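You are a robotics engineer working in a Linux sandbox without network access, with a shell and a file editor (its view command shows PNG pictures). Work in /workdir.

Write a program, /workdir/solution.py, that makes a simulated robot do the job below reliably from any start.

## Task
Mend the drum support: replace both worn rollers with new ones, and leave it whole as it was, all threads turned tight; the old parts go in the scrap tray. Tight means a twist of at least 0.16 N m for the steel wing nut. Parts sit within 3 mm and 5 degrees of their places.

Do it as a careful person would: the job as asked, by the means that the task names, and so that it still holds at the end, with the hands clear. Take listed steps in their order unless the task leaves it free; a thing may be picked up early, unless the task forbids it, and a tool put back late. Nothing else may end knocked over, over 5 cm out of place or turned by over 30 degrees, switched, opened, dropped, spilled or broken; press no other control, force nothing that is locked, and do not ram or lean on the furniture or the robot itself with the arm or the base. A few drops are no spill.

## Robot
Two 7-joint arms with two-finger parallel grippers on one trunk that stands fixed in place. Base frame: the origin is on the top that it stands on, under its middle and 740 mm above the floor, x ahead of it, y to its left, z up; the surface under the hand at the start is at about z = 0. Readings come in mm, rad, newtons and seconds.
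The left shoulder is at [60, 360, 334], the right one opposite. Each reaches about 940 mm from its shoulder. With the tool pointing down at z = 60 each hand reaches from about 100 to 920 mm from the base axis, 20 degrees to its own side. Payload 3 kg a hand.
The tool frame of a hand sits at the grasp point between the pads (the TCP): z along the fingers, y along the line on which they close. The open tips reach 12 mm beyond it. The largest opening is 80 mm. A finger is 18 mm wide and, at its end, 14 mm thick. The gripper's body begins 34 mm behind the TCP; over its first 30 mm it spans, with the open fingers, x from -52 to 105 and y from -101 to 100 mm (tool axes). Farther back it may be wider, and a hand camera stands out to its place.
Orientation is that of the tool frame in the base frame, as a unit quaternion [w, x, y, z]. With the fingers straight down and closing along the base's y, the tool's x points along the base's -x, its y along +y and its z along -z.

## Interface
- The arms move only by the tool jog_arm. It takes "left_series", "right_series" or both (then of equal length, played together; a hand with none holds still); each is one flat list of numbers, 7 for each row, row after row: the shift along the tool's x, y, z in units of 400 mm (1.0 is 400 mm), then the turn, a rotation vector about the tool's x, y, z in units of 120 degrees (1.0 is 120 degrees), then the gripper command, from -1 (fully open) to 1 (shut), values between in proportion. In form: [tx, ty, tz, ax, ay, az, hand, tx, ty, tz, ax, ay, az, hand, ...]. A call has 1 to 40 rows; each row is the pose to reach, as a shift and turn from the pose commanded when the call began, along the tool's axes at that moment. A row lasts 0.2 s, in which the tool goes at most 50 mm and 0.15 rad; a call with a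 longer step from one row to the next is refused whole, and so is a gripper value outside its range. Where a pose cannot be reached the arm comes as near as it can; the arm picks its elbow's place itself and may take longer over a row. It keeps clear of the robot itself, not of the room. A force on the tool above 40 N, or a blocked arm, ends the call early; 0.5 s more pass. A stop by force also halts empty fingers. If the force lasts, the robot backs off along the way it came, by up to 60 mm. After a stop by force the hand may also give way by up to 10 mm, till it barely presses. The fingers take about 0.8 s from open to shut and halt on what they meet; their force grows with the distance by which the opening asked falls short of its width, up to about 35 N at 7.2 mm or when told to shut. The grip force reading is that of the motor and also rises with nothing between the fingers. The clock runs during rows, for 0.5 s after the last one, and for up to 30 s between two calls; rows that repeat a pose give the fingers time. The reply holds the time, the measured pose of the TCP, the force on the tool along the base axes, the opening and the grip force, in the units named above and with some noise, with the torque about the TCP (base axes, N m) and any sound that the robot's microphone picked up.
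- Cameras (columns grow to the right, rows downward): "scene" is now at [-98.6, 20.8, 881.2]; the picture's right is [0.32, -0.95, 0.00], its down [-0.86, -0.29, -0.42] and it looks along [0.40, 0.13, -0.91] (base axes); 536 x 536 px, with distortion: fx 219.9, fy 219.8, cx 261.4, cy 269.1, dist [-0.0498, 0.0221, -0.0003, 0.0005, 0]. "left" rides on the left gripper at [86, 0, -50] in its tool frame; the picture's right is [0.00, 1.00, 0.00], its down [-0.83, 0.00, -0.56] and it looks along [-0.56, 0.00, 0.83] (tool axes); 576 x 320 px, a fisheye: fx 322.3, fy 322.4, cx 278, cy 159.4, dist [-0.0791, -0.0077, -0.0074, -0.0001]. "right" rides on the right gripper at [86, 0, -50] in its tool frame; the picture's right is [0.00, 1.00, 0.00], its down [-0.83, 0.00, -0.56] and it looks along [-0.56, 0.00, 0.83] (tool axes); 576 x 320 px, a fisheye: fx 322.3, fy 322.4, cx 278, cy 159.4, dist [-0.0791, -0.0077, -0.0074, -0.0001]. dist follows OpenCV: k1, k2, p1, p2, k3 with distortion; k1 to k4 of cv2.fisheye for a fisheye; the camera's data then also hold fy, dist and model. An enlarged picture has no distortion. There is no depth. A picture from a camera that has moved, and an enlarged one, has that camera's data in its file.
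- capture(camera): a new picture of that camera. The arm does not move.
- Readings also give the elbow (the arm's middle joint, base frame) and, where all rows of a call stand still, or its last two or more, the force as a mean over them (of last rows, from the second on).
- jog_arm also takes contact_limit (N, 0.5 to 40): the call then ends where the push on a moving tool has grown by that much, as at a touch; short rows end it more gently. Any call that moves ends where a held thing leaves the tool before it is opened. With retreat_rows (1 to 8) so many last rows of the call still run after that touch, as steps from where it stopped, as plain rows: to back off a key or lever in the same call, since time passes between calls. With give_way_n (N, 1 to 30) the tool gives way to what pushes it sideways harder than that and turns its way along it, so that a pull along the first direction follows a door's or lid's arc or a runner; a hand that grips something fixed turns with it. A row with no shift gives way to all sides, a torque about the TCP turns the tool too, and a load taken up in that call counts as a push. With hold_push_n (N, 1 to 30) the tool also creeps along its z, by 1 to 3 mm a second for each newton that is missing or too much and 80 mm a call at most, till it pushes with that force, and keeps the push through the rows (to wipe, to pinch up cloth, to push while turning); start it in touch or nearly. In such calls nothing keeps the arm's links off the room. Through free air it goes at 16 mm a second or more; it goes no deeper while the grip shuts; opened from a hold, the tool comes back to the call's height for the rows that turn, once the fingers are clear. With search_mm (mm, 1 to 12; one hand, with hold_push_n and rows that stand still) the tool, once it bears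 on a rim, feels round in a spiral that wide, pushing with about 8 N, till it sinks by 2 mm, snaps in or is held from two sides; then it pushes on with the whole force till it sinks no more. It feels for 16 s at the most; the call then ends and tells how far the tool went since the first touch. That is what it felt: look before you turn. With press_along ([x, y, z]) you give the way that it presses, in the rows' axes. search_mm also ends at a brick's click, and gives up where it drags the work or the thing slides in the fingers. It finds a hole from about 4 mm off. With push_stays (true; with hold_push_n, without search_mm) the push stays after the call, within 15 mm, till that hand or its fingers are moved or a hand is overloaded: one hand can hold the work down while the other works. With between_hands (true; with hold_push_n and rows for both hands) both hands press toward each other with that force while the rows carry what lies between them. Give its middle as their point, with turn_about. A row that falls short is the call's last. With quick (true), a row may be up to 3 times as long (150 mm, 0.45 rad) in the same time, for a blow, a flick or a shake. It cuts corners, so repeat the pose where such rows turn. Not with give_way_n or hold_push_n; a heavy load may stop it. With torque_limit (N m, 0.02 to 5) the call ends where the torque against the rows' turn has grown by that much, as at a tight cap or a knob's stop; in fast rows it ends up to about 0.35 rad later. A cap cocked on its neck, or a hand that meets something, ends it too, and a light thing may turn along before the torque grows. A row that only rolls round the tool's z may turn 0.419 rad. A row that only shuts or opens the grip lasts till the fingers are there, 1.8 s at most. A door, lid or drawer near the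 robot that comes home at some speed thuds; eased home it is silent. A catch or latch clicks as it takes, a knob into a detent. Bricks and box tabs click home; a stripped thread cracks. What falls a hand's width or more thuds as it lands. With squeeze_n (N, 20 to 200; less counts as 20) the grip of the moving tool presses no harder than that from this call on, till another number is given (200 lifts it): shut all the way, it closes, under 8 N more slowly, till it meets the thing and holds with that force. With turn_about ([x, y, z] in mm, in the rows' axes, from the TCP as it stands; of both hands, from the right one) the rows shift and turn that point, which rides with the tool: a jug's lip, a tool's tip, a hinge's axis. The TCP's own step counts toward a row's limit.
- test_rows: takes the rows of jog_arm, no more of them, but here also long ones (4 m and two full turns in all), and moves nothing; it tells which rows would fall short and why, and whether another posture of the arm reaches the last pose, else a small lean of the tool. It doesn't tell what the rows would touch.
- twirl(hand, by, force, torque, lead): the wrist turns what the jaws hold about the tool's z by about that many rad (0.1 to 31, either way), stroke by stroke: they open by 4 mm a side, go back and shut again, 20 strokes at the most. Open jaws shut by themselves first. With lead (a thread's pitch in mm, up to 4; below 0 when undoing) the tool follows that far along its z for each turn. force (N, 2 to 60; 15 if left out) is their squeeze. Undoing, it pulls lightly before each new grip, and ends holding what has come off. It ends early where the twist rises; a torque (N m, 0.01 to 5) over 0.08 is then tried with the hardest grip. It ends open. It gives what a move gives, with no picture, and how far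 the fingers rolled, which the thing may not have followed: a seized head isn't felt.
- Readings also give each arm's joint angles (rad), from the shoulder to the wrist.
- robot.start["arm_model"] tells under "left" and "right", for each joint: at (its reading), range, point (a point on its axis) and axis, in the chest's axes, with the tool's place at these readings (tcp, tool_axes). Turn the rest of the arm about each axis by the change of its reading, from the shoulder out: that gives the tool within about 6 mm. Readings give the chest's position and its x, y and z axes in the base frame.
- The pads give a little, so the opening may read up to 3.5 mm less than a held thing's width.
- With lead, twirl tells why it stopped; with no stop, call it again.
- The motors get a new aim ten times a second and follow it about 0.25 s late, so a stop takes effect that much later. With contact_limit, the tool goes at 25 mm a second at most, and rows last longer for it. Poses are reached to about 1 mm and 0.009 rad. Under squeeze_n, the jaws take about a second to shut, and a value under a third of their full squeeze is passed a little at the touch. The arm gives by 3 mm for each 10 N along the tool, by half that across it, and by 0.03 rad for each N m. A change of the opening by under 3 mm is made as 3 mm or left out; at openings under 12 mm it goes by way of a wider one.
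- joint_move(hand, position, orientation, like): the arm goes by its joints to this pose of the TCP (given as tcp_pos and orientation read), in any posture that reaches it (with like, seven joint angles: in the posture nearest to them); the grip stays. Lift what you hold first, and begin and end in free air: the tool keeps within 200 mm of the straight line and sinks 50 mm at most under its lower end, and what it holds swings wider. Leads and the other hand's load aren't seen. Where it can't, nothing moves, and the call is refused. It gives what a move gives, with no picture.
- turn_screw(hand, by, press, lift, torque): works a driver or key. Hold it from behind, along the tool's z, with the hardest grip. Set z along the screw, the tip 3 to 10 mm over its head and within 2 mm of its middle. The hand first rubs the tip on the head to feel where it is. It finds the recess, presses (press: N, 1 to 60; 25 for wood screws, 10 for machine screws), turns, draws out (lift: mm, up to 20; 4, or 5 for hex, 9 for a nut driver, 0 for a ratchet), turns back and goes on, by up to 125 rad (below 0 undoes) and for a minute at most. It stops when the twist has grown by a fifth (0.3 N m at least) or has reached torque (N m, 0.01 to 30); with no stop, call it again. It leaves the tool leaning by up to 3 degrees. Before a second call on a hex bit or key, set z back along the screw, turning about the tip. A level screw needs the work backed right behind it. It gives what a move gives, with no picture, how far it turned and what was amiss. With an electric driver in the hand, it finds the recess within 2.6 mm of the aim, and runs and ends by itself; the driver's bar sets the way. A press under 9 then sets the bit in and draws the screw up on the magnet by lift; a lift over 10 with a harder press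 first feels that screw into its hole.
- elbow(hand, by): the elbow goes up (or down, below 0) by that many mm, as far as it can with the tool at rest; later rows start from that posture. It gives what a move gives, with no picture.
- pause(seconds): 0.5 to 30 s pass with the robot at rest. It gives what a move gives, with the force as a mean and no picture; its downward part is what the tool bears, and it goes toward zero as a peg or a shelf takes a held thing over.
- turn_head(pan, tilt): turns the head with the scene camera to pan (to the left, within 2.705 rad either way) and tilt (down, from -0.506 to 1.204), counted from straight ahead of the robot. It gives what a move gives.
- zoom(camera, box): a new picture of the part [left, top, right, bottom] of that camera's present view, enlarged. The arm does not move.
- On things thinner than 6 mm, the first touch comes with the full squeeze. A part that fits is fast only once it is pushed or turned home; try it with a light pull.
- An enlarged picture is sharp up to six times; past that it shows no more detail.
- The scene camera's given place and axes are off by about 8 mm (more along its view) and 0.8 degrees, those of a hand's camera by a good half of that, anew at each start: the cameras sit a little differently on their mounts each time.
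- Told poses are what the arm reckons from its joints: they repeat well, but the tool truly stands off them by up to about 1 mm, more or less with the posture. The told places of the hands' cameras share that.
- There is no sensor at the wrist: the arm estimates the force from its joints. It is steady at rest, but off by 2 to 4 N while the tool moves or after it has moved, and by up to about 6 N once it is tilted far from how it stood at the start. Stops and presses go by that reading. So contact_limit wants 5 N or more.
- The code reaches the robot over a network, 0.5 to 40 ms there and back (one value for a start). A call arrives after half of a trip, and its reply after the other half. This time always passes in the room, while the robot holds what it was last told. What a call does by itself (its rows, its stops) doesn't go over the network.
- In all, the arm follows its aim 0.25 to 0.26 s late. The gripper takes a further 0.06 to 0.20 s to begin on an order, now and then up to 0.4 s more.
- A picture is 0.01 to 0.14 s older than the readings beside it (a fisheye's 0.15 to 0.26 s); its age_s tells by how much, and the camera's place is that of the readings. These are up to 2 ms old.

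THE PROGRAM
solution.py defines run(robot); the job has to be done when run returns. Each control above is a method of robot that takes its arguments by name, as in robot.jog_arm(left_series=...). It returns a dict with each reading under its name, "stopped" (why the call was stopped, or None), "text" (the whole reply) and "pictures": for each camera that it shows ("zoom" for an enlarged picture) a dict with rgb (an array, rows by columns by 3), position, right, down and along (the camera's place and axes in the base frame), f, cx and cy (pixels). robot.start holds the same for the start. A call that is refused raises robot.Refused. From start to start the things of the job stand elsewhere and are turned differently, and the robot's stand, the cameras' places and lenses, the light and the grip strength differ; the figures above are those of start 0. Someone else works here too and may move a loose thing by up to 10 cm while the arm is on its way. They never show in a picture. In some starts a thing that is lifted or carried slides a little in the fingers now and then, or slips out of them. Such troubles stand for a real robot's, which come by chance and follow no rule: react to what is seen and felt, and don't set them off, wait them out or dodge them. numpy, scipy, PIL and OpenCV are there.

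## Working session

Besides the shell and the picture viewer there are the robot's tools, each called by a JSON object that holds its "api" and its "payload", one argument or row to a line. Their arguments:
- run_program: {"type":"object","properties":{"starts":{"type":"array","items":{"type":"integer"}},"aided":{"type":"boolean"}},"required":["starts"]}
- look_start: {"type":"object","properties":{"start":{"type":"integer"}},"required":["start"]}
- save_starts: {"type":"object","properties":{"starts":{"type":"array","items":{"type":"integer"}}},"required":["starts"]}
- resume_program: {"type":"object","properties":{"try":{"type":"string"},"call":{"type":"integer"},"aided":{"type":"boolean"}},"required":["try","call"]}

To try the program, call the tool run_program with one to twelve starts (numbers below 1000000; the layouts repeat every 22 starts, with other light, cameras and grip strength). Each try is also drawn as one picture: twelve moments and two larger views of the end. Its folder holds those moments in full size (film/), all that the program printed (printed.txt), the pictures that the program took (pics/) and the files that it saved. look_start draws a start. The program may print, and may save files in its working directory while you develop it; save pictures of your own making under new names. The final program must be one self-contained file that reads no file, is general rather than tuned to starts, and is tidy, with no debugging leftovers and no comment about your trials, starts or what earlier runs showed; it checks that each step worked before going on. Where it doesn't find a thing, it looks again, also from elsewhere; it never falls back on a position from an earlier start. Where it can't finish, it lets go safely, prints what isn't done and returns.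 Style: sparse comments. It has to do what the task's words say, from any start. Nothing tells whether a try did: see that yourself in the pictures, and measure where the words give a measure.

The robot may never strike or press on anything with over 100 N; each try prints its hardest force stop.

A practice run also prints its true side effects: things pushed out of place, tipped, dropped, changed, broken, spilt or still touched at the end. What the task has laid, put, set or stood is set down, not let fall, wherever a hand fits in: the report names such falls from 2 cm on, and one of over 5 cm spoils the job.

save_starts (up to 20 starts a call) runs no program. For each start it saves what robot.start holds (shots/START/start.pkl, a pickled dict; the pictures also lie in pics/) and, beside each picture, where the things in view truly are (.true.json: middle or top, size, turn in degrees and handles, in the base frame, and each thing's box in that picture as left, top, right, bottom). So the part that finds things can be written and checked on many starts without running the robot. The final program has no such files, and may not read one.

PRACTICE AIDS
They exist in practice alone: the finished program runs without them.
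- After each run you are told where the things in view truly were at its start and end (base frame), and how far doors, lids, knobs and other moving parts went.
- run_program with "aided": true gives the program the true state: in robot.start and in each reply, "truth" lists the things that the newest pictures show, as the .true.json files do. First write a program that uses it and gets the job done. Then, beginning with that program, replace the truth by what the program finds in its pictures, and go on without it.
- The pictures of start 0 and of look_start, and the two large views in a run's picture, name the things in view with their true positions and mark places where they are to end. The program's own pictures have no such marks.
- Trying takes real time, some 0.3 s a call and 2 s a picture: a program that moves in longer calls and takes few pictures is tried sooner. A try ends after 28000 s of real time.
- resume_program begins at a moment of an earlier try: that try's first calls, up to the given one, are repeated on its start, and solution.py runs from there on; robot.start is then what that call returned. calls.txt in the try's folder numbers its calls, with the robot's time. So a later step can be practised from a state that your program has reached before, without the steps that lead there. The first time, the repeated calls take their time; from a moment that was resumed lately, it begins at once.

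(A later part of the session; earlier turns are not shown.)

```bash
cd /workdir; cat src/d_hands.py
```

```text
# ---------------------------------------------------------------- handling

class Hands:
    """Taking, carrying and placing the parts."""

    def __init__(self, room, eyes):
        self.room, self.eyes = room, eyes

    # ---- taking hold

    def grip_poses(self, arm, part, kind):
        """Poses for holding a standing part in the usual way, best first."""
        yaws = None if kind.round else turns_of([part.yaw + FLAT, part.yaw - FLAT] if kind is NUT else [part.yaw], PI)
        below = self.room.mounted() if part.post is not None and not kind.lean else []
        poses, ignore = stances(part.place, kind, yaws), [part, *below]
        poses = poses[self.room.jaws_clear(poses, kind.opening, ignore)]
        return self.room.rank(arm, poses, kind.opening, ignore, need=4 if part.post is None else 1.5)

    def can_take(self, arm, part, kind):
        return part.standing and len(self.grip_poses(arm, part, kind)) > 0

    @staticmethod
    def confirm_load(arm):
        kind = arm.load.kind
        if arm.stopped or abs(arm.width - kind.width) > 2.5:
            raise Setback(f"the {kind.name} is not safe in the hand: {arm.stopped or 'it has turned in the jaws'}")

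    def close_on(self, arm, part, pose, width, play):
        """Come down to the pose and shut the jaws on a part of about that width."""
        opening = arm.opening
        part.lost, part.done = True, False
        if arm.feel_down(pose[2], step=4, limit=8):
            self.room.snags[arm].append(pose)
            raise Setback(f"the hand met something on its way down to the {part.kind.name}")
        arm.grip(0)
        if abs(arm.width - width) > play or arm.width < 2.5:
            arm.grip(opening)
            raise Setback(f"the jaws missed the {part.kind.name}")
        part.lost = part.hemmed_in = False

    def grasp(self, arm, part, pose):
        kind = part.kind
        self.close_on(arm, part, pose, kind.width, 2.5)
        askew = pose[3] - part.yaw
        square = wrap(askew - FLAT, PI / 4) if kind is NUT else wrap(askew, PI) * (kind is BAR)
        part.stand(footing(pose, kind), part.yaw + square)
        arm.attach(part)

    @staticmethod
    def lift(arm, **options):
        """Raise the held part clear of everything."""
        part = arm.load
        hang = -(arm.load_points() @ arm.aim_axes[2]).min()
        clear = at_height(arm.pose, max(hover(arm.pose)[2], STUD_TOP + 14 + hang))
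        if not arm.move(clear, step=8 if part.post is not None else 15, **options):
            raise Setback(f"the {part.kind.name} does not come up: {arm.stopped}")
        part.post = None

    def take(self, arm, part, kind):
        self.room.engage(arm)
        if part.post is None:
            self.take_loose(arm, part, kind)
        elif kind is NUT:
            self.unscrew(arm, part)
        else:
            part.place = at_height(arm.support.post(part.post), part.place[2])
            pose = self.room.travel(arm, self.grip_poses(arm, part, kind), kind.opening)
            arm.move(at_height(pose, pose[2] + 24), step=12)
            self.grasp(arm, part, pose)
        self.lift(arm)
        self.confirm_load(arm)

    def take_loose(self, arm, part, kind):
        for _ in range(4):
            poses = self.grip_poses(arm, part, kind)
            try:
                pose = self.room.travel(arm, poses, kind.opening)
            except OutOfReach:
                self.room.snags[arm].extend(poses[:24:2])
                raise
            place, yaw = part.place.copy(), part.yaw
            for play in (24, 6):
                if not self.eyes.spot(arm, part, play):
                    part.lost = True
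                    self.room.snags[arm].append(pose)
                    raise Setback(f"the {kind.name} is not where it was")
                turned = 0 if kind.round else wrap(part.yaw - yaw, PI)
                if flat_distance(part.place, place) > 12 or abs(turned) > 0.2:
                    break
                aim = stances(part.place, kind, [pose[3] + turned])[0]
                arm.move(at_height(aim, arm.pose[2]), at_height(aim, part.place[2] + kind.height + 32), step=20, rest=2)
            else:
                return self.grasp(arm, part, aim)
        raise Setback(f"the {kind.name} does not keep still")

    def rough_ways(self, arm, part, ignore=()):
        """Clear ways to take a part however it lies: the pose, the opening, and a pose to draw it out to."""
        room, rows = self.room, rough_grips(part)
        rows = rows[room.jaws_clear(rows, rows[:, 5], [part, *ignore])]
        slides = at_height(np.vstack([np.zeros(5), side_steps(12, 25, 40)]), 2)
        under_rim = clearance([room.tray.solid()], part.points() + slides[:, None, :3]) < 2
        slides = slides[np.argsort(under_rim, kind="stable")]
        for row in room.rank(arm, rows, rows[:, 5], ignore, rows[:, 6])[:30]:
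            pose, opening = row[:5], row[5]
            if room.way_clear(arm, hand_points(opening, 9), [hover(pose), pose], ignore, need=1):
                body = np.vstack([hand_points(opening - 8, 12), (part.points() - pose[:3]) @ tool_axes(pose)])
                for out in pose + slides:
                    if room.way_clear(arm, body, [at_height(pose, out[2]), out, hover(out)], [part, *ignore]):
                        yield pose, opening, out
                        break

    def take_rough(self, arm, part):
        """True if this arm has taken the part."""
        for _ in range(10):
            pose, opening, out = next(self.rough_ways(arm, part), [None] * 3)
            if pose is None:
                break
            self.room.engage(arm)
            try:
                self.room.travel(arm, [pose], opening)
            except OutOfReach:
                self.room.snags[arm] += [pose, pose]
                continue
            arm.move(at_height(pose, min(arm.pose[2], max(pose[2], part.points()[:, 2].max()) + 25)), step=15)
            self.close_on(arm, part, pose, opening / 2, opening / 2 - 1)
            arm.attach(part)
            arm.move(at_height(pose, out[2]), out, step=5)
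            self.lift(arm)
            return True
        return False

    def tip_back(self, arm, bar):
        """Pinch a bar that lies on its side till it stands on edge, and tip it onto its foot. True if tried."""
        room, way = self.room, -unit(bar.axes[:, 2] * (1, 1, 0))
        if clearance(room.solids([bar]), bar.points() + 25 * way) < 2:
            return False
        pinches = [at_height(bar.place + bar.axes @ (x, 0, 2.5), 20) for x in (-55, 55)]
        poses = np.array([(*pinch, yaw, 0) for pinch in pinches for yaw in turns_of([bar.yaw], PI)])
        openings = [25, 20, 16, 12, 0, 0, 0, 0, 12, 20, 28, 36, 44, 44, 44, 44]
        pushes = [0, 0, 0, 0, 0, 0, 0, 0, 6, 13, 20, 27, 34, 37, 40, 43]
        rises = np.interp(range(16), (0, 4, 7, 13), (0, 7, 8, 12))
        sweep = np.outer(pushes, [*way, 0, 0]) + np.outer(rises, [*UP, 0, 0])
        for pose in room.rank(arm, poses, 44, [bar]):
            if room.way_clear(arm, hand_points(44, 9), [pose, pose + sweep[-1]], [bar], need=2):
                room.engage(arm)
                room.travel(arm, [pose], 44)
                arm.move(at_height(pose, 50), step=15)
                bar.place, bar.lost = bar.place + 15 * way, True
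                if not arm.feel_down(pose[2], step=4, limit=8):
                    arm.play(pose + sweep, openings)
                self.release(arm, 44)
                return True
        return False

    def handy_after(self, part, pull):
        """Whether a hand could take the part in the usual way once it is drawn that far."""
        place, part.place = part.place, part.place + pull[:3]
        handy = any(self.can_take(arm, part, part.kind) for arm in self.room.arms)
        part.place = place
        return handy

    def drag(self, arm, part):
        """Press the shut fingertips on a part that they cannot close on, and draw it into the open. True if tried."""
        room, points = self.room, part.points()
        pulls = side_steps(28, 45, 80, count=16)
        spaces = clearance(room.solids([part]) + room.trunk, points + pulls[:, None, :3] + 2 * UP)
        pulls, spaces = pulls[spaces > 10], spaces[spaces > 10]
        merits = spaces - 0.3 * np.linalg.norm(pulls, axis=1) + [100 * self.handy_after(part, pull) for pull in pulls]
        top = points[points[:, 2] > points[:, 2].max() - 2].mean(0)
        yaw, lean, aside = grid(np.arange(-5.0, 5.0, PI / 24), [0, 0.3, 0.6], [0, -4, 4]).T
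        poses = np.column_stack([top + heading(yaw) * aside[:, None], yaw, lean])
        poses[:, :3] -= 12 * tool_axes(poses)[..., 2]
        poses = room.rank(arm, poses, 0, [part], -25 * lean - np.abs(aside))
        for pull in pulls[np.argsort(-merits)]:
            for pose in poses[:10]:
                body = np.vstack([hand_points(0, 12), (points + 2 * UP - pose[:3]) @ tool_axes(pose)])
                if room.way_clear(arm, body, [pose, pose + pull], [part]):
                    room.engage(arm)
                    room.travel(arm, [pose], 0)
                    arm.move(at_height(pose, pose[2] + 20), step=15)
                    part.lost = True
                    if arm.feel_down(pose[2] - 12):
                        part.place = part.place + pull[:3]
                        down = (arm.aim_axes.T @ -UP).tolist()
                        arm.move(arm.pose + pull, step=3, hold_push_n=8, press_along=down)
                    self.release(arm, 0)
                    return True
        return False

    # ---- letting go

    @staticmethod
    def release(arm, opening):
        arm.load = None
        arm.grip(opening)
        arm.move(at_height(arm.pose, arm.pose[2] + 24), step=8)
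        arm.move(at_height(arm.pose, max(CRUISE, arm.pose[2])))

    @staticmethod
    def lower(arm, z):
        """Lower the held part till it bears. Return how far above z that was."""
        for _ in range(4):
            before = arm.pose[2]
            if not arm.feel_down(z - 5) or arm.pose[2] < z + 2.5 or arm.pose[2] > before - 2.2:
                break
            arm.move(at_height(arm.pose, arm.pose[2] + 1.5))
        arm.stopped = None
        return arm.tcp[2] - z

    def set_down(self, arm, pose, floor, opening):
        part = arm.load
        if not arm.move(at_height(pose, arm.pose[2]), at_height(pose, pose[2] + 36), step=20):
            raise Setback(f"the {part.kind.name} met something on its way down")
        high = self.lower(arm, pose[2])
        part.place, part.axes = arm.carried(pose)
        if part.standing and high > 10:
            self.room.ground[flat_distance(self.room.ground, part.place) < 45, 2] = 0
            raise Setback(f"something lies under the {part.kind.name}")
        part.lost = not part.standing or abs(high) > 6
        if not part.lost:
            part.stand(at_height(part.place, floor), part.yaw)
        self.release(arm, opening)

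    def set_aside(self, arm, takers=()):
        """Put the held part on a bare spot, as near to upright as can be, where the takers (arm, kind) can have it."""
        room, part = self.room, arm.load
        kind, yaw = part.kind, arm.pose[3]
        part.place, part.axes = arm.carried(arm.pose)
        lean = arm.pose[4] if part.standing else righting(part, *arm.pose[3:])[0]
        opening = min(80, max(kind.opening, arm.width + 16))
        axes = tool_axes([0, 0, 0, 0, lean])
        load, hand = arm.load_points() @ axes.T, hand_points(arm.width, 20) @ axes.T
        foot = at_height((load.min(0) + load.max(0)) / 2, min(load[:, 2].min(), hand[:, 2].min()))
        along, doubts = yaw + wrap(room.support.yaw - yaw, PI), 0
        bar_yaws = along + np.array(sorted(span(4.8, PI / 6), key=abs))
        for yaws in bar_yaws[:, None] if kind is BAR else [np.arange(-5.0, 5.0, PI / 24)]:
            outline = np.vstack([ring(kind.reach + 12 * (not part.standing), 10), 10 * UP])
            if kind is BAR:
                outline = ((load - foot) * (1, 1 if part.crest @ part.axes[:, 2] > 0.7 else 2, 1)) @ spin(yaws[0]).T
            for spot in room.bare_spots(outline, [arm, *(taker for taker, _ in takers)]):
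                poses = np.column_stack([spot - spin(yaws) @ foot, yaws, np.full(len(yaws), lean)])
                poses = room.rank(arm, poses, opening)
                if not len(poses):
                    continue
                there = Part(kind, spot, part.yaw + poses[0, 3] - yaw)
                if not all(self.can_take(taker, there, way) for taker, way in takers):
                    continue
                try:
                    pose = room.travel(arm, poses[:1])
                except OutOfReach:
                    continue
                patch = spot + np.vstack([outline * (1, 1, 0), grid(span(36, 6), span(36, 6), [0])])
                if doubts == 5 or self.eyes.is_bare(arm, patch):
                    return self.set_down(arm, pose, 0.0, opening)
                doubts += 1
        if all(taker is arm for taker, _ in takers):
            raise Trouble(f"there is no room on the table for the {kind.name}")
        self.set_aside(arm, [(arm, kind)])

    def free(self, arm):
        """Put down safely whatever the hand holds, and take the hand out from among the things."""
        part = arm.load
        if part:
            for _ in range(2):
                if arm.load and part.post is None:
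                    with suppress(Trouble):
                        self.lift(arm, contact_limit=12)  # the jaws may have shut on a post instead
                        self.set_aside(arm)
            if arm.load:
                self.lower(arm, 15)
                part.place, part.axes = arm.carried(arm.pose)
                self.release(arm, min(80, max(part.kind.opening, arm.width + 12)))
            part.lost = True
        self.room.rise(arm)

    # ---- putting parts on the posts

    def thread(self, arm, place, seat, yaw):
        """Lower the held part over the post at place till its foot is at seat."""
        part = arm.load
        for _ in range(3):
            self.eyes.held(arm)
            lean = np.clip(righting(part, *arm.pose[3:])[0], arm.pose[4] - 0.3, arm.pose[4] + 0.3)
            pose = np.array([0, 0, 0, yaw, lean])
            pose[:3] = place - arm.carried(pose)[0]
            goal, top = pose[2] + seat, pose[2] + STUD_TOP + 5
            arm.move(at_height(pose, max(arm.pose[2], top)), at_height(pose, top), step=8)
            for feels in range(4):
                self.confirm_load(arm)
                high = self.lower(arm, goal)
                self.confirm_load(arm)
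                if abs(high) < (3.5 if part.kind is NUT else 5.5):
                    return
                if feels < 3:
                    arm.play([arm.pose] * 3, 0, hold_push_n=7, search_mm=5, press_along=(arm.aim_axes.T @ -UP).tolist())
                    arm.move(np.array([*arm.pose[:2], arm.pose[2] + 1, *pose[3:]]))
            arm.move(at_height(arm.pose, top + 12), step=8, rest=2)
            arm.trim()
        raise Setback(f"the {part.kind.name} does not go on")

    def put_on(self, arm, part, post):
        room, kind = self.room, part.kind
        place = arm.support.post(post)
        there = Part(kind, place + UP * kind.seat, arm.support.yaw, post)
        poses = self.grip_poses(arm, there, kind)
        if kind is BAR:
            flipped = np.cos(part.yaw + poses[:, 3] - arm.pose[3] - there.yaw) < 0
            poses = poses[np.argsort(flipped, kind="stable")]
        pose = room.travel(arm, poses)
        self.thread(arm, place, kind.seat, pose[3])
        part.stand(there.place, there.yaw)
        part.post, part.done = post, True
        self.release(arm, kind.opening)

    # ---- the wing nuts

    def roll_range(self, arm, place):
        """The widest run of yaws through which the hand can turn over a post."""
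        poses = stances(at_height(place, NUT.seat), NUT, np.arange(-5.2, 5.2, 0.05))
        room, gaps = self.room.check(arm, poses, hand_points(60, 25), self.room.solids(self.room.mounted()))
        good = np.concatenate([[0], (room > 0.1) & (gaps.min(1) > 5), [0]])
        runs = np.flatnonzero(np.diff(good)).reshape(-1, 2)
        if not len(runs):
            return np.zeros(2)
        first, end = runs[np.diff(runs).argmax()]
        return poses[[first, end - 1], 3]

    def over_nut(self, arm, place, grip_yaw, opening=None):
        """Go over a post at that yaw or its opposite. Return the pose, and where a half turn through it begins."""
        low, high = self.roll_range(arm, place)
        starts = np.arange(low, high - PI, 0.02)
        into = (grip_yaw - starts) % PI
        margin = np.minimum(starts - low, high - PI - starts)
        scores = np.minimum(margin, 0.4) + np.minimum(into, 1.7) - 3 * np.maximum(into - 2.9, 0)
        order = np.argsort(-scores)
        pose = self.room.travel(arm, stances(place, NUT, (starts + into)[order]), opening)
        return pose, starts[order][np.abs((starts + into)[order] - pose[3]) < 0.01][0]

    def turn_nut(self, arm, yaw, **options):
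        """Roll the hand to yaw, following the thread. True if nothing stopped it."""
        nut, before = arm.load, arm.pose[3]
        free = arm.move(arm.pose + (yaw - before) * np.array([0, 0, THREAD_PITCH / (2 * PI), 1, 0]), **options)
        turned = arm.pose[3] - before
        nut.stand(nut.place + UP * turned * THREAD_PITCH / (2 * PI), nut.yaw + turned)
        return free

    def swing_back(self, arm, yaw):
        """Let go of the nut, roll to yaw and grip it again."""
        pose = stances(arm.load.place, NUT, [yaw])[0]
        rows = np.vstack([arm.pose, between(arm.pose, pose, 5, 0.4)])
        half = len(rows) // 2 + 1
        openings = [56] * (len(rows) - half + 1) + [0]
        if not (arm.play(rows[:half], 56) and arm.play([*rows[half:], pose, pose], openings)):
            raise Setback("the hand was stopped at a wing nut")
        self.confirm_load(arm)
        arm.attach(arm.load)

    def unscrew(self, arm, nut):
        nut.place = at_height(arm.support.post(nut.post), nut.place[2])
        pose, start = self.over_nut(arm, nut.place, nut.yaw + FLAT, 56)
        arm.move(at_height(pose, pose[2] + 24), step=12)
        self.grasp(arm, nut, pose)
        for stroke in range(20):
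            if nut.place[2] > NUT.seat + 7:
                pose, z = arm.pose, arm.tcp[2]
                arm.move(at_height(pose, pose[2] + 4), rest=2)
                if arm.tcp[2] - z > 2.2:
                    return
                arm.move(pose)
            if stroke:
                self.swing_back(arm, start)
            self.turn_nut(arm, start + PI, turn=0.39 if stroke else 0.2, torque_limit=1.2)
        raise Setback("a wing nut does not come off")

    def screw_on(self, arm, nut, post):
        place = arm.support.post(post)
        grip = arm.support.yaw + arm.pose[3] - nut.yaw
        pose, start = self.over_nut(arm, place + UP * NUT.seat, grip)
        self.thread(arm, place, NUT.seat + 9, pose[3])
        nut.stand(place + UP * (NUT.seat + 9), arm.support.yaw)
        nut.post, stalls = post, 0
        while nut.place[2] > NUT.seat - 3 and stalls < 3:
            left = nut.place[2] - NUT.seat
            if self.turn_nut(arm, start, turn=0.39 if left > 1.6 else 0.06, torque_limit=0.8):
                self.confirm_load(arm)
                self.swing_back(arm, start + PI)
            elif nut.place[2] < NUT.seat + 1:
                nut.done = True
                return self.release(arm, 56)
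            else:
                stalls += 1
        raise Setback("a wing nut does not come tight")

    # ---- the scrap tray

    def tray_poses(self, arm, kind):
        """Poses for standing a roller, held in that way, in a free end of the tray."""
        tray = self.room.tray
        inside = [part for part in self.room.resting() if tray.holds(part.centre)]
        offsets = [-38, -34, -30, 30, 34, 38] if inside else [-35, 35]
        spots = tray.centre + grid(offsets, [0], [Tray.FLOOR]) @ spin(tray.yaw).T
        space = clearance([tray.solid()] + [part.solid() for part in inside], spots[:, None] + WORN.shape.points)
        poses = [stances(spot, kind, np.arange(-5.0, 5.0, PI / 36)) for spot in spots]
        space = np.repeat(space, len(poses[0]))
        roomy = space > 2
        return self.room.rank(arm, np.vstack(poses)[roomy], WORN.width + 8, bonus=3 * np.minimum(space[roomy], 8))

    def into_tray(self, arm, kind):
        room, part = self.room, arm.load
        for _ in range(4):
            tray = room.tray
            pose = room.travel(arm, self.tray_poses(arm, kind))
            if not self.eyes.spot_tray(self.eyes.cameras.capture(arm)):
                self.set_aside(arm, [(arm, kind)])
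                return self.eyes.visit_tray()
            if flat_distance(room.tray.centre, tray.centre) < 2 and abs(wrap(room.tray.yaw - tray.yaw, PI)) < 0.03:
                self.eyes.held(arm)
                pose[:3] += footing(pose, kind) - arm.carried(pose)[0]
                self.set_down(arm, pose, Tray.FLOOR, WORN.width + 8)
                part.done = not part.lost
                return
        raise Setback("the scrap tray does not keep still")
```

```bash
cd /workdir; cat src/e_job.py
```

```text
# ---------------------------------------------------------------- the job

Step = namedtuple("Step", "text action")


class Job:
    def __init__(self, robot):
        self.room = Room([Arm(robot, "left"), Arm(robot, "right")])
        self.eyes = Eyes(robot, self.room)
        self.hands = Hands(self.room, self.eyes)
        self.worker, self.checked = None, False
        self.worn, self.fittings = [], []

    def prepare(self):
        room, eyes = self.room, self.eyes
        eyes.survey()
        far, near = sorted(room.arms, key=lambda arm: -flat_distance(room.support.centre, arm.chain.shoulder))
        eyes.first_look(far)
        eyes.gauge(far)
        eyes.align(far.support)
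        yaws = eyes.gauge(near)
        support = room.support = near.support
        nuts = [Part(NUT, support.post(i) + UP * NUT.seat, yaws[i], i) for i in (0, 1)]
        bar = Part(BAR, support.centre + UP * BAR.seat, support.yaw, 0.5)
        sleeves = [Part(SLEEVE, support.post(i) + UP * SLEEVE.seat, 0.0, i) for i in (0, 1)]
        self.worn = [Part(WORN, support.post(i) + UP * WORN.seat, 0.0, i) for i in (0, 1)]
        new = [Part(NEW, place) for place in eyes.rollers]
        room.parts = [*nuts, bar, *sleeves, *self.worn, *new]
        self.fittings = [*zip(new, (0, 1)), *zip(sleeves, (0, 1)), (bar, 0.5), *zip(nuts, (0, 1))]
        eyes.visit_tray()
        self.worker = max(room.arms, key=lambda arm: self.fitness(arm, new))

    def fitness(self, arm, new):
        """How much of the job this arm can do alone."""
        hands, posts = self.hands, [self.room.support.post(i) for i in (0, 1)]
        turns = min(np.ptp(hands.roll_range(arm, post)) for post in posts) > 1.25 * PI
        fetches = sum(hands.can_take(arm, part, NEW) for part in new)
        scraps = len(hands.tray_poses(arm, upright(WORN))) > 0
        return 100 * turns + fetches + 2 * scraps - flat_distance(np.array(posts), arm.chain.shoulder).max() / 300

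    def taker(self, part):
        """The arm that is to put the part in its place, and the way in which it holds it."""
        if part.kind is not WORN:
            return self.worker, part.kind
        arms = self.worker, self.room.other(self.worker)
        ways = [(arm, WORN._replace(lean=lean)) for lean in (0.0, 0.42) for arm in arms]
        return next((way for way in ways if len(self.hands.tray_poses(*way))), ways[0])

    # ---- steps

    def remove(self, part):
        taker = self.taker(part)
        self.hands.take(self.worker, part, part.kind)
        self.hands.set_aside(self.worker, [taker])

    def shift(self, part, depth=0):
        """Move a loose part to where its taker can have it, turning it toward upright."""
        hands, taker = self.hands, self.taker(part)
        arms = taker[0], self.room.other(taker[0])
        for arm in arms:
            for kind in (upright(part.kind), part.kind):
                if hands.can_take(arm, part, kind):
                    hands.take(arm, part, kind)
                    return hands.set_aside(arm, [taker])
        on_side = part.kind is BAR and part.axes[2, 2] < 0.3 and part.points()[:, 2].max() < 33
        if on_side and any(hands.tip_back(arm, part) for arm in arms):
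            return self.eyes.inspect(part, part.centre, 16)
        for arm in arms:
            if hands.take_rough(arm, part):
                hands.set_aside(arm, [taker])
                part.lost = True
                return self.eyes.inspect(part, part.centre, 16)
        if part.kind is WORN and self.room.tray.holds(part.centre):
            part.done = True
        elif not self.make_room(part, depth):
            if part.kind in (WORN, NEW) or not any(hands.drag(arm, part) for arm in arms):
                if part.hemmed_in:
                    raise Trouble(f"no hand can get at the {part.kind.name}")
                part.hemmed_in = True

    def make_room(self, part, depth):
        """Move away what keeps the hands from a part. False if that would not help."""
        room = self.room
        near = [other for other in room.resting([part]) if other.solid()(part.points()).min() < 70]
        mounted = sorted(room.mounted(), key=lambda other: -other.place[2])
        groups = [[other] for other in near if other.post is None and depth < 2]
        if set(near) & set(mounted):
            groups.append(near + mounted)
        for group in groups:
            if any(next(self.hands.rough_ways(arm, part, group), None) for arm in room.arms):
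                part.hemmed_in = True
                if len(group) > 1:
                    self.remove(mounted[0])
                else:
                    self.shift(group[0], depth + 1)
                return True
        return False

    def scrap(self, part):
        arm, kind = self.taker(part)
        if not self.hands.can_take(arm, part, kind):
            return self.shift(part)
        self.hands.take(arm, part, kind)
        self.hands.into_tray(arm, kind)

    def fit(self, part, post):
        hands, support, arm, kind = self.hands, self.room.support, self.worker, part.kind
        if not hands.can_take(arm, part, kind):
            arm, there = self.room.other(arm), Part(kind, support.post(post) + UP * kind.seat, support.yaw, post)
            if kind is NUT or not (hands.can_take(arm, part, kind) and hands.can_take(arm, there, kind)):
                return self.shift(part)
        hands.take(arm, part, kind)
        if kind is NUT:
            hands.screw_on(arm, part, post)
        else:
            hands.put_on(arm, part, post)

    def check(self):
        """Look over the finished work."""
        room, eyes = self.room, self.eyes
        if not (eyes.whole(self.worker) or eyes.whole(room.other(self.worker))):
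            raise Trouble("the support does not look as it should")
        for part in self.worn:
            arm = eyes.visit_tray()
            if part.standing and not eyes.spot(arm, part, 12):
                eyes.find(part)
            part.done = room.tray.holds(part.centre)
        self.checked = all(part.done for part in self.worn)

    def steps(self):
        """What is still to do, in its order."""
        room = self.room
        for part in room.parts:
            if part.lost:
                yield Step(f"find the {part.kind.name}", partial(self.eyes.find, part))
            elif part.post is None and not part.done and (part.place[2] > 1 or part.hemmed_in or not part.standing):
                yield Step(f"stand the {part.kind.name} on the table", partial(self.shift, part))
        lowest = min([part.place[2] for part in room.mounted() if not part.done], default=np.inf)
        for part in sorted(room.mounted(), key=lambda part: -part.place[2]):
            if not part.done or part.place[2] > lowest + 3:
                yield Step(f"take off the {part.kind.name}", partial(self.remove, part))
        for part in self.worn:
            if not part.done:
                yield Step("put the worn roller in the scrap tray", partial(self.scrap, part))
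        for part, post in self.fittings:
            if not part.done:
                yield Step(f"fit the {part.kind.name}", partial(self.fit, part, post))
        if not self.checked:
            yield Step("check the work", self.check)

    def work(self):
        self.prepare()
        setbacks = 0
        for _ in range(70):
            step = next(self.steps(), None)
            if step is None:
                return
            print("Next:", step.text)
            try:
                step.action()
            except Setback as setback:
                print("Setback:", setback)
                setbacks += 1
                if setbacks == 14:
                    break
                for arm in self.room.arms * 2:
                    with suppress(Setback):
                        self.hands.free(arm)
        raise Trouble("too much has gone wrong")

    def withdraw(self):
        for action in (self.hands.free, self.room.park):
            for arm in self.room.arms:
                try:
                    action(arm)
                except Trouble as trouble:
                    print("While withdrawing:", trouble)


def run(robot):
    job = Job(robot)
    try:
        job.work()
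        print("The drum support is mended.")
    except (Trouble, robot.Refused) as trouble:
        print(f"Stopped: {trouble}.")
        print("Not done:", "; ".join(step.text for step in job.steps()) if job.fittings else "the whole job")
    if job.room.support:
        job.withdraw()
```

```bash
cd /workdir; cat src/c_eyes.py
```

```text
# ---------------------------------------------------------------- looking

class Cameras:
    """Takes pictures with an arm's camera, or with the head's for None, and corrects them for how it sits."""

    def __init__(self, robot, arms):
        self.robot, self.errors, self.tables = robot, {}, {}
        self.first = {arm: self.view(robot.start["pictures"][self.name(arm)], arm) for arm in (None, *arms)}

    @staticmethod
    def name(arm):
        return arm.name if arm else "scene"

    def view(self, picture, arm):
        view = View(picture, arm.tcp, arm.axes, arm.width) if arm else View(picture)
        colour = table_colour(view.rgb, 0.02 if view.model else 0.25)
        if colour is None:
            colour = self.tables.get(arm, self.tables.get(None, np.zeros(3)))
        view.arm, view.table, self.tables[arm] = arm, colour, colour
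        return view.corrected(self.errors.get(arm, np.zeros(6)))

    def capture(self, arm):
        return self.view(self.robot.capture(camera=self.name(arm))["pictures"][self.name(arm)], arm)

    def enlarge(self, arm, middle, half):
        width, height = self.first[arm].rgb.shape[1::-1]
        u, v = int(np.clip(middle[0], half, width - 1 - half)), int(np.clip(middle[1], 40, height - 41))
        tall = min(half, v, height - 1 - v)
        reply = self.robot.zoom(camera=self.name(arm), box=[u - half, v - tall, u + half, v + tall])
        return self.view(reply["pictures"]["zoom"], arm)

    def zoom(self, arm, point, radius):
        """An enlarged picture of what lies within radius of the point."""
        first = self.first[arm]
        point = first.tcp + first.tool @ arm.axes.T @ (point - arm.tcp)
        lens = first.corrected(self.errors.get(arm, np.zeros(6)))
        return self.enlarge(arm, lens.project(point), int(np.clip(radius * lens.scale(point), 48, 159)))


class Eyes:
    """Moves the cameras about and keeps the room's picture of the things up to date."""

    def __init__(self, robot, room):
        self.room, self.cameras = room, Cameras(robot, room.arms)
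        self.head_views, self.hand_views, self.rollers = [], [], []

    # ---- points of view

    def overview(self):
        """Pictures from the head of all of the table that the arms reach."""
        room = self.room
        for arm in room.arms:
            room.park(arm)
        views = [self.cameras.capture(None)]
        reached = (room.off_shoulders(room.ground) < 850) & (room.ground[:, 3] > 20)
        pixels = views[0].project(room.ground[reached, :3] * (1, 1, 0))
        low, size = pixels.min(0) - 8, np.ptp(pixels, axis=0) + 16
        tiles = np.ceil(size / 200)
        half = int((size / tiles).max() / 2) + 8
        for tile in grid(*map(np.arange, tiles)):
            views.append(self.cameras.enlarge(None, low + (tile + 0.5) * size / tiles, half))
        return views

    def look_round(self, arm, point, height, count, radius=None, earlier=(), leeway=60):
        """Pictures of the point from several sides: wide ones, or enlarged to the radius."""
        room = self.room
        room.engage(arm)
        poses, off = outlooks(point, height, 0 if radius else 45, leeway)
        lenses = poses[:, :3] + tool_axes(poses) @ (86, 0, -50)
        probes = np.broadcast_to(point + ring(9, 5, 4), (len(poses), 4, 3))
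        clear = unblocked(union(*room.solids()), probes, lenses[:, None], np.arange(14, 110, 4.0)).mean(1)
        views, yaws = [], list(earlier)
        for _ in range(count):
            apart = np.min([np.full(len(poses), 2.2)] + [np.abs(wrap(poses[:, 3] - yaw)) for yaw in yaws], 0)
            try:
                room.travel(arm, room.rank(arm, poses, 80, bonus=25 * apart + 35 * clear - 0.25 * off), opening=80)
            except OutOfReach:
                break
            yaws.append(arm.pose[3])
            views.append(self.cameras.zoom(arm, point, radius) if radius else self.cameras.capture(arm))
        return views

    def look_with_either(self, point, height, count, radius=None):
        """As look_round, with the arm that is handier for it."""
        def bother(arm):
            return abs(flat_distance(point, arm.chain.shoulder) - 480) + 150 * arm.parked
        for leeway in (60, 120):
            for arm in sorted(self.room.arms, key=bother):
                views = self.look_round(arm, point, height, count, radius, leeway=leeway)
                if views:
                    return views
        return []

    def lookouts(self, start):
        """Points spread over the table, the nearest to start first."""
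        ground = self.room.ground
        points = ground[(self.room.off_shoulders(ground) < 720) & (ground[:, 3] > 110), :3] * (1, 1, 0)
        while len(points):
            point = points[flat_distance(points, start).argmin()]
            points = points[flat_distance(points, point) > 240]
            yield point

    # ---- the things at the start

    def chart(self):
        """Find the things in the pictures so far, and name those that are missing."""
        room = self.room
        head_views = [view.corrected(self.cameras.errors.get(None, np.zeros(6))) for view in self.head_views]
        views, missing = head_views + self.hand_views, []
        room.ground = table_top(head_views)
        coarse = room.ground[:, :3] * (1, 1, 0)
        fine = (coarse[:, None] + grid([0, 8], [0, 8], [0])).reshape(-1, 3)
        yaws = np.arange(60) * PI / 30
        score, place, yaw = locate(views, SUPPORT_SWATCHES, fine, yaws)
        room.support = Support(place, yaw)
        if score < 0.72:
            missing.append("drum support")
        score, place, yaw = locate(views, TRAY_SWATCHES, fine, yaws[:30])
        room.tray = Tray(place, yaw) if score > 0.8 else None
        if not room.tray:
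            missing.append("scrap tray")
        covered = (room.ground[:, 2] < 1) & (room.ground[:, 3] > 30)
        score, place, yaw = locate(views, LEAFLET_SWATCHES, coarse[covered], yaws[30:])
        room.leaflet = Leaflet(place - 5 * heading(yaw + PI / 2), yaw) if score > 0.7 else None
        fine = fine[clearance(room.solids() + room.trunk, fine[:, None] + UP * 15) > 18]
        self.rollers = []
        for _ in range(2):
            score, place, _ = locate(views[1:] or views, ROLLER_SWATCHES, fine, [0])
            if score > 0.66:
                self.rollers.append(place)
                fine = fine[flat_distance(fine, place) > 50]
        return missing + ["new roller"] * (2 - len(self.rollers))

    def survey(self):
        room = self.room
        self.head_views = [self.cameras.first[None]]
        self.chart()
        self.head_views = self.overview()
        missing = self.chart()
        for point in self.lookouts(room.support.centre):
            if not missing:
                break
            self.hand_views += self.look_with_either(point, 330, 2)
            missing = self.chart()
        if missing:
            raise Trouble("not to be found: " + ", ".join(missing))

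    def align(self, support):
        """Turn the head's pictures so that they agree with where a hand has seen the support."""
        eye = self.head_views[0].position
        seen, true = (unit(each.centre + 60 * UP - eye) for each in (self.room.support, support))
        self.cameras.errors[None] = self.cameras.errors.get(None, np.zeros(6)) + np.r_[0, 0, 0, np.cross(seen, true)]
        before = self.room.tray, self.rollers
        if self.chart():
            self.room.tray, self.rollers = before
        self.room.support = support

    def first_look(self, arm):
        support = self.room.support
        for _ in range(3):
            views = self.look_round(arm, support.centre + 60 * UP, 300, 1, earlier=[arm.pose[3]] * (not arm.parked))
            if views:
                places = support.centre + grid(span(64, 8), span(64, 8), [0])
                score, place, yaw = locate(views, SUPPORT_SWATCHES, places, support.yaw + span(0.1, 0.05))
                if score > 0.7:
                    return self.align(Support(place, yaw))

    def gauge(self, arm):
        """Look at both ends of the whole support, to learn where it and the hand's camera truly are.

        Returns the yaws of the wing nuts.
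        """
        sights, yaws = [], {0: [], 1: []}
        for _ in range(2):
            for post, height in ((0, 185), (0, CRUISE), (1, CRUISE), (1, 185)):
                for view in self.look_round(arm, self.room.support.post(post) + 70 * UP, height, 1, 60, yaws[post]):
                    sights.append((view, post))
                    yaws[post].append(arm.pose[3])
            if all(yaws.values()):
                support, error, score = calibrate(sights, self.room.support)
                if score > 0.45:
                    break
        else:
            raise Trouble(f"the {arm.name} hand's camera does not make out the support")
        arm.support, self.cameras.errors[arm] = support, error
        nuts = []
        for post in (0, 1):
            views = [view.corrected(error) for view, seen in sights if seen == post]
            centre = support.post(post) + UP * NUT.seat + NUT.shape.middle
            _, axes, _ = match(views, NUT.shape, spin(np.arange(24) * PI / 24), centre, np.zeros((1, 3)),
                               [0.5, 0.5, 0.5, 0.003, 0.003, 0.2])[0]
            nuts.append(math.atan2(axes[1, 0], axes[0, 0]))
        return nuts

    # ---- checks before and after a step

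    def spot_tray(self, view):
        """Find the tray again, also where it has been moved."""
        room = self.room
        loads = [placed(arm.load.kind.shape.solid, *arm.carried(arm.pose)) for arm in room.arms if arm.load]

        def fit(place, yaw):
            shifts = grid(span(20, 1.5), span(20, 1.5), [0])
            return match([view], Tray.SHAPE, spin(yaw + span(0.08, 0.02)), place + Tray.SHAPE.middle, shifts,
                         [4, 4, 0.3, 0.003, 0.003, 0.05], loads, pitch=1.5, tries=5, finest=1.5)[0]
        found = fit(room.tray.centre, room.tray.yaw)
        if found[0] < 0.5:
            places = room.tray.centre + grid(span(136, 8), span(136, 8), [0])
            score, place, yaw = locate([view], TRAY_SWATCHES, places, np.arange(30) * PI / 30)
            found = max(found, fit(place, yaw), key=lambda result: result[0])
            if found[0] < 0.38:
                if score > 0.6:
                    room.move_tray(Tray(place, yaw))
                return False
        room.move_tray(Tray(found[2], math.atan2(found[1][1, 0], found[1][0, 0])))
        return True

    def visit_tray(self):
        """Take a close look at the tray. Returns the arm that hovers over it."""
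        for height in (190, 260, 340):
            for view in self.look_with_either(self.room.tray.centre, height, 1):
                if self.spot_tray(view):
                    return view.arm
        raise Trouble("the scrap tray is not to be seen")

    def is_bare(self, arm, points):
        """Whether nothing lies on the table at the points, as far as the hand's camera sees them."""
        view = self.cameras.capture(arm)
        solids = self.room.solids() + [placed(arm.load.kind.shape.solid, *arm.carried(arm.pose))]
        seen = view.shows(points, [lambda points, solid=solid: solid(points) - 4 for solid in solids])
        return (sample(tint(view, "table"), view.project(points))[seen] < 0.3).sum() < 3 + 0.1 * seen.sum()

    def spot(self, arm, part, play):
        """Find a standing part again within play of its place."""
        kind, solids = part.kind, self.room.solids([part])
        view = self.cameras.zoom(arm, part.centre, kind.reach + play + 8)
        yaws = [0] if kind.round else span(0.12, 0.02) if kind is BAR else span(PI / 2, 0.12)
        shifts = grid(span(play, 1.5), span(play, 1.5), [0])
        score, axes, place = match([view], kind.shape, spin(part.yaw + np.array(yaws)), part.centre, shifts,
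                                   [4, 4, 0.2, 0.003, 0.003, 0.1], solids)[0]
        if self.credit([view], kind, score, axes, place, solids) < 1:
            return False
        part.stand(at_height(place, part.place[2]), part.yaw + wrap(math.atan2(axes[1, 0], axes[0, 0]) - part.yaw, PI))
        return True

    def held(self, arm):
        """See how a standing part sits in the jaws, in case it has slid."""
        kind, frame = arm.load.kind, spin(arm.pose[3])
        place, axes = arm.carried(arm.pose)
        centre = place + axes @ kind.shape.middle
        view = self.cameras.zoom(arm, centre, min(kind.reach + 14, 60))
        turns = rotation(np.outer(span(0.3, 0.1), frame[:, 1])) @ axes
        shifts = grid(span(10, 1), span(2, 1), span(10, 1)) @ frame.T
        score, seen_axes, seen = match([view], kind.shape, turns, centre, shifts, [3, 1.5, 3, 0.01, 0.1, 0.03],
                                       pitch=0.6, frame=frame, finest=0.6, tries=4)[0]
        if score < 0.3:
            raise Setback(f"the {kind.name} does not sit in the jaws as it should")
        shift = frame @ ((seen - place) @ frame * (1, 0, 1))
        # One picture tells little along its line of sight, or along the bar.
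        unsure = frame[:, 0] if kind is BAR else unit(centre - view.position)
        shift -= unsure * np.clip(0.7 * (shift @ unsure), -1.5, 1.5)
        pitch = Rotation.from_matrix(seen_axes @ axes.T).as_rotvec() @ frame[:, 1]
        arm.load.place, arm.load.axes = place + shift, rotation(frame[:, 1] * pitch * (abs(pitch) > 0.025)) @ axes
        arm.attach(arm.load)

    def whole(self, arm):
        """Whether both ends of the support look as they should, with black rollers."""
        support, stack = arm.support, stack_shape()
        for post in (0, 1):
            views = self.look_round(arm, support.post(post) + 70 * UP, CRUISE, 1, 60)
            axes = spin(support.yaw + PI * (1 - post))
            _, score = fit_edges(lambda shift: [(view, stack, axes, support.post(post) + shift) for view in views],
                                 [1, 1, 1], (2, 1.5, 1.2))
            others = self.room.solids([part for part in self.room.mounted() if part.kind is NEW])
            if score < 0.35 or tinted(views, NEW, axes, support.post(post) + UP * NEW.seat, others) < 0.4:
                return False
        return True

    # ---- finding a part that has gone astray

    @staticmethod
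    def credit(views, kind, score, axes, place, solids):
        """How believable a match is by its edges, its tint and its footing; 1 is enough."""
        points = place + kind.shape.points @ axes.T
        gap = min(points[:, 2].min(), clearance([*solids], points))
        share = tinted(views, kind, axes, place, solids) / (0.15 if kind is NUT else 0.4)
        return (score - 0.02 * max(abs(gap) - 4, 0)) * min(share, 1) / (0.35 if kind is NUT else 0.4)

    def others(self, part):
        """The points of known things that might pass for the part."""
        room = self.room
        things = [other for other in room.resting([part]) if other.kind is part.kind] + [room.leaflet]
        return [thing.points() for thing in things if thing]

    def examine(self, views, part, centre, play, pitch):
        """The likeliest way in which the part lies within play of centre: credit, axes and place."""
        kind, solids = part.kind, self.room.solids([part])
        if kind is BAR:
            centre, yaw, slope = lie_of_bar(views, centre, self.others(part))
            angles = grid(yaw + span(0.03, 0.03), span(0.05, 0.05) - slope, np.arange(20) * PI / 10)
            turns = Rotation.from_euler("ZYX", angles).as_matrix()
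            shifts = grid(span(16, 4), span(9, 3), span(12, 3)) @ spin(yaw).T
        else:
            turns = any_turns(kind)
            shifts = grid(span(play, 2 * pitch), span(play, 2 * pitch), span(min(play, 12), 2 * pitch))
        results = match(views, kind.shape, turns, centre, shifts, [5, 5, 5, 0.3, 0.3, 0.3], solids,
                        pitch=pitch, tries=6, finest=min(pitch, 1.5))
        credited = [(self.credit(views, kind, *result, solids), *result[1:]) for result in results]
        return max(credited, key=lambda result: result[0])

    def guesses(self, views, part):
        """Where the views may show the part, likeliest first."""
        room, kind = self.room, part.kind
        solids = room.solids([part]) + room.trunk
        ground = room.ground[room.ground[:, 3] > 25, :3] * (1, 1, 0)
        places = (ground[:, None] + grid([0, 5.3, 10.7], [0, 5.3, 10.7], [20 if kind.lean else 10])).reshape(-1, 3)
        places = places[clearance(solids, places[:, None]) > 4]
        above = grid(span(140, 5), span(65, 5) + 17, np.arange(28, 115, 7))
        above = room.support.centre + above @ spin(room.support.yaw).T
        gap = clearance(solids, above[:, None] - UP * places[0, 2] * np.array([0, 1])[:, None])
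        on_post = np.min([flat_distance(above, room.support.post(i)) for i in (0, 1)], 0) < 4
        places = np.vstack([places, above[on_post | (np.abs(gap) < 5)]])
        if views[0].arm:
            places = places[flat_distance(places, np.mean([view.tcp for view in views], 0)) < 300]
        results = []
        for vote, place in suspects(views, kind, places, self.others(part), solids)[:2 if kind is BAR else 7]:
            if all(np.linalg.norm(place - centre) > kind.reach for credit, centre in results if credit > 0.9):
                showing = [view for view in views if kind is BAR or view.shows(place[None], solids, start=14)[0]]
                if showing:
                    credit, axes, found = self.examine(showing, part, place, *((28, 2.0) if kind.lean else (15, 1.5)))
                    results.append((credit * vote / 0.8, found + axes @ kind.shape.middle if credit > 0.6 else place))
        return [centre for credit, centre in sorted(results, key=lambda result: -result[0])]

    def inspect(self, part, centre, play):
        """Look closely for the part near centre, and take its pose if it is there."""
        room, kind = self.room, part.kind
        radius = None if kind is BAR else kind.reach + play + 8
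        views = self.look_with_either(centre, max(CRUISE, centre[2] + 55) + 30 * (kind is BAR), 3, radius)
        if not views:
            return False
        credit, axes, place = self.examine(views, part, centre, play, 1.5 if kind.reach > 25 else 1.0)
        if credit < 1:
            return False
        part.lay(place, axes)
        part.lost, part.post = False, None
        if part.standing:
            floors = [z for z in (0, PLATE_TOP, Tray.FLOOR * room.tray.holds(part.place)) if abs(part.place[2] - z) < 3]
            part.stand(at_height(part.place, floors[-1] if floors else part.place[2]), part.yaw)
            raised = PLATE_TOP + 5 < part.place[2] < STUD_TOP - 3
            for post in [0.5] if kind is BAR else [0, 1]:
                if raised and flat_distance(part.place, room.support.post(post)) < 4:
                    part.post = post
        return True

    def searches(self, start):
        yield self.look_with_either(start, 200, 3)
        yield self.overview()[1:]
        for point in self.lookouts(start):
            yield self.look_with_either(point, 200, 3)

    def find(self, part):
        """Search round the place where the part was last known, and then all over the table."""
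        part.lost, tried = True, []
        for views in self.searches(at_height(part.place, 20)):
            guesses = self.guesses(views, part) if views else []
            fresh = [centre for centre in guesses if sum(np.linalg.norm(centre - old) < 12 for old in tried) < 2]
            for centre in fresh[:3]:
                tried.append(centre)
                if self.inspect(part, centre, 12):
                    return
        raise Trouble(f"the {part.kind.name} is not to be found")
```

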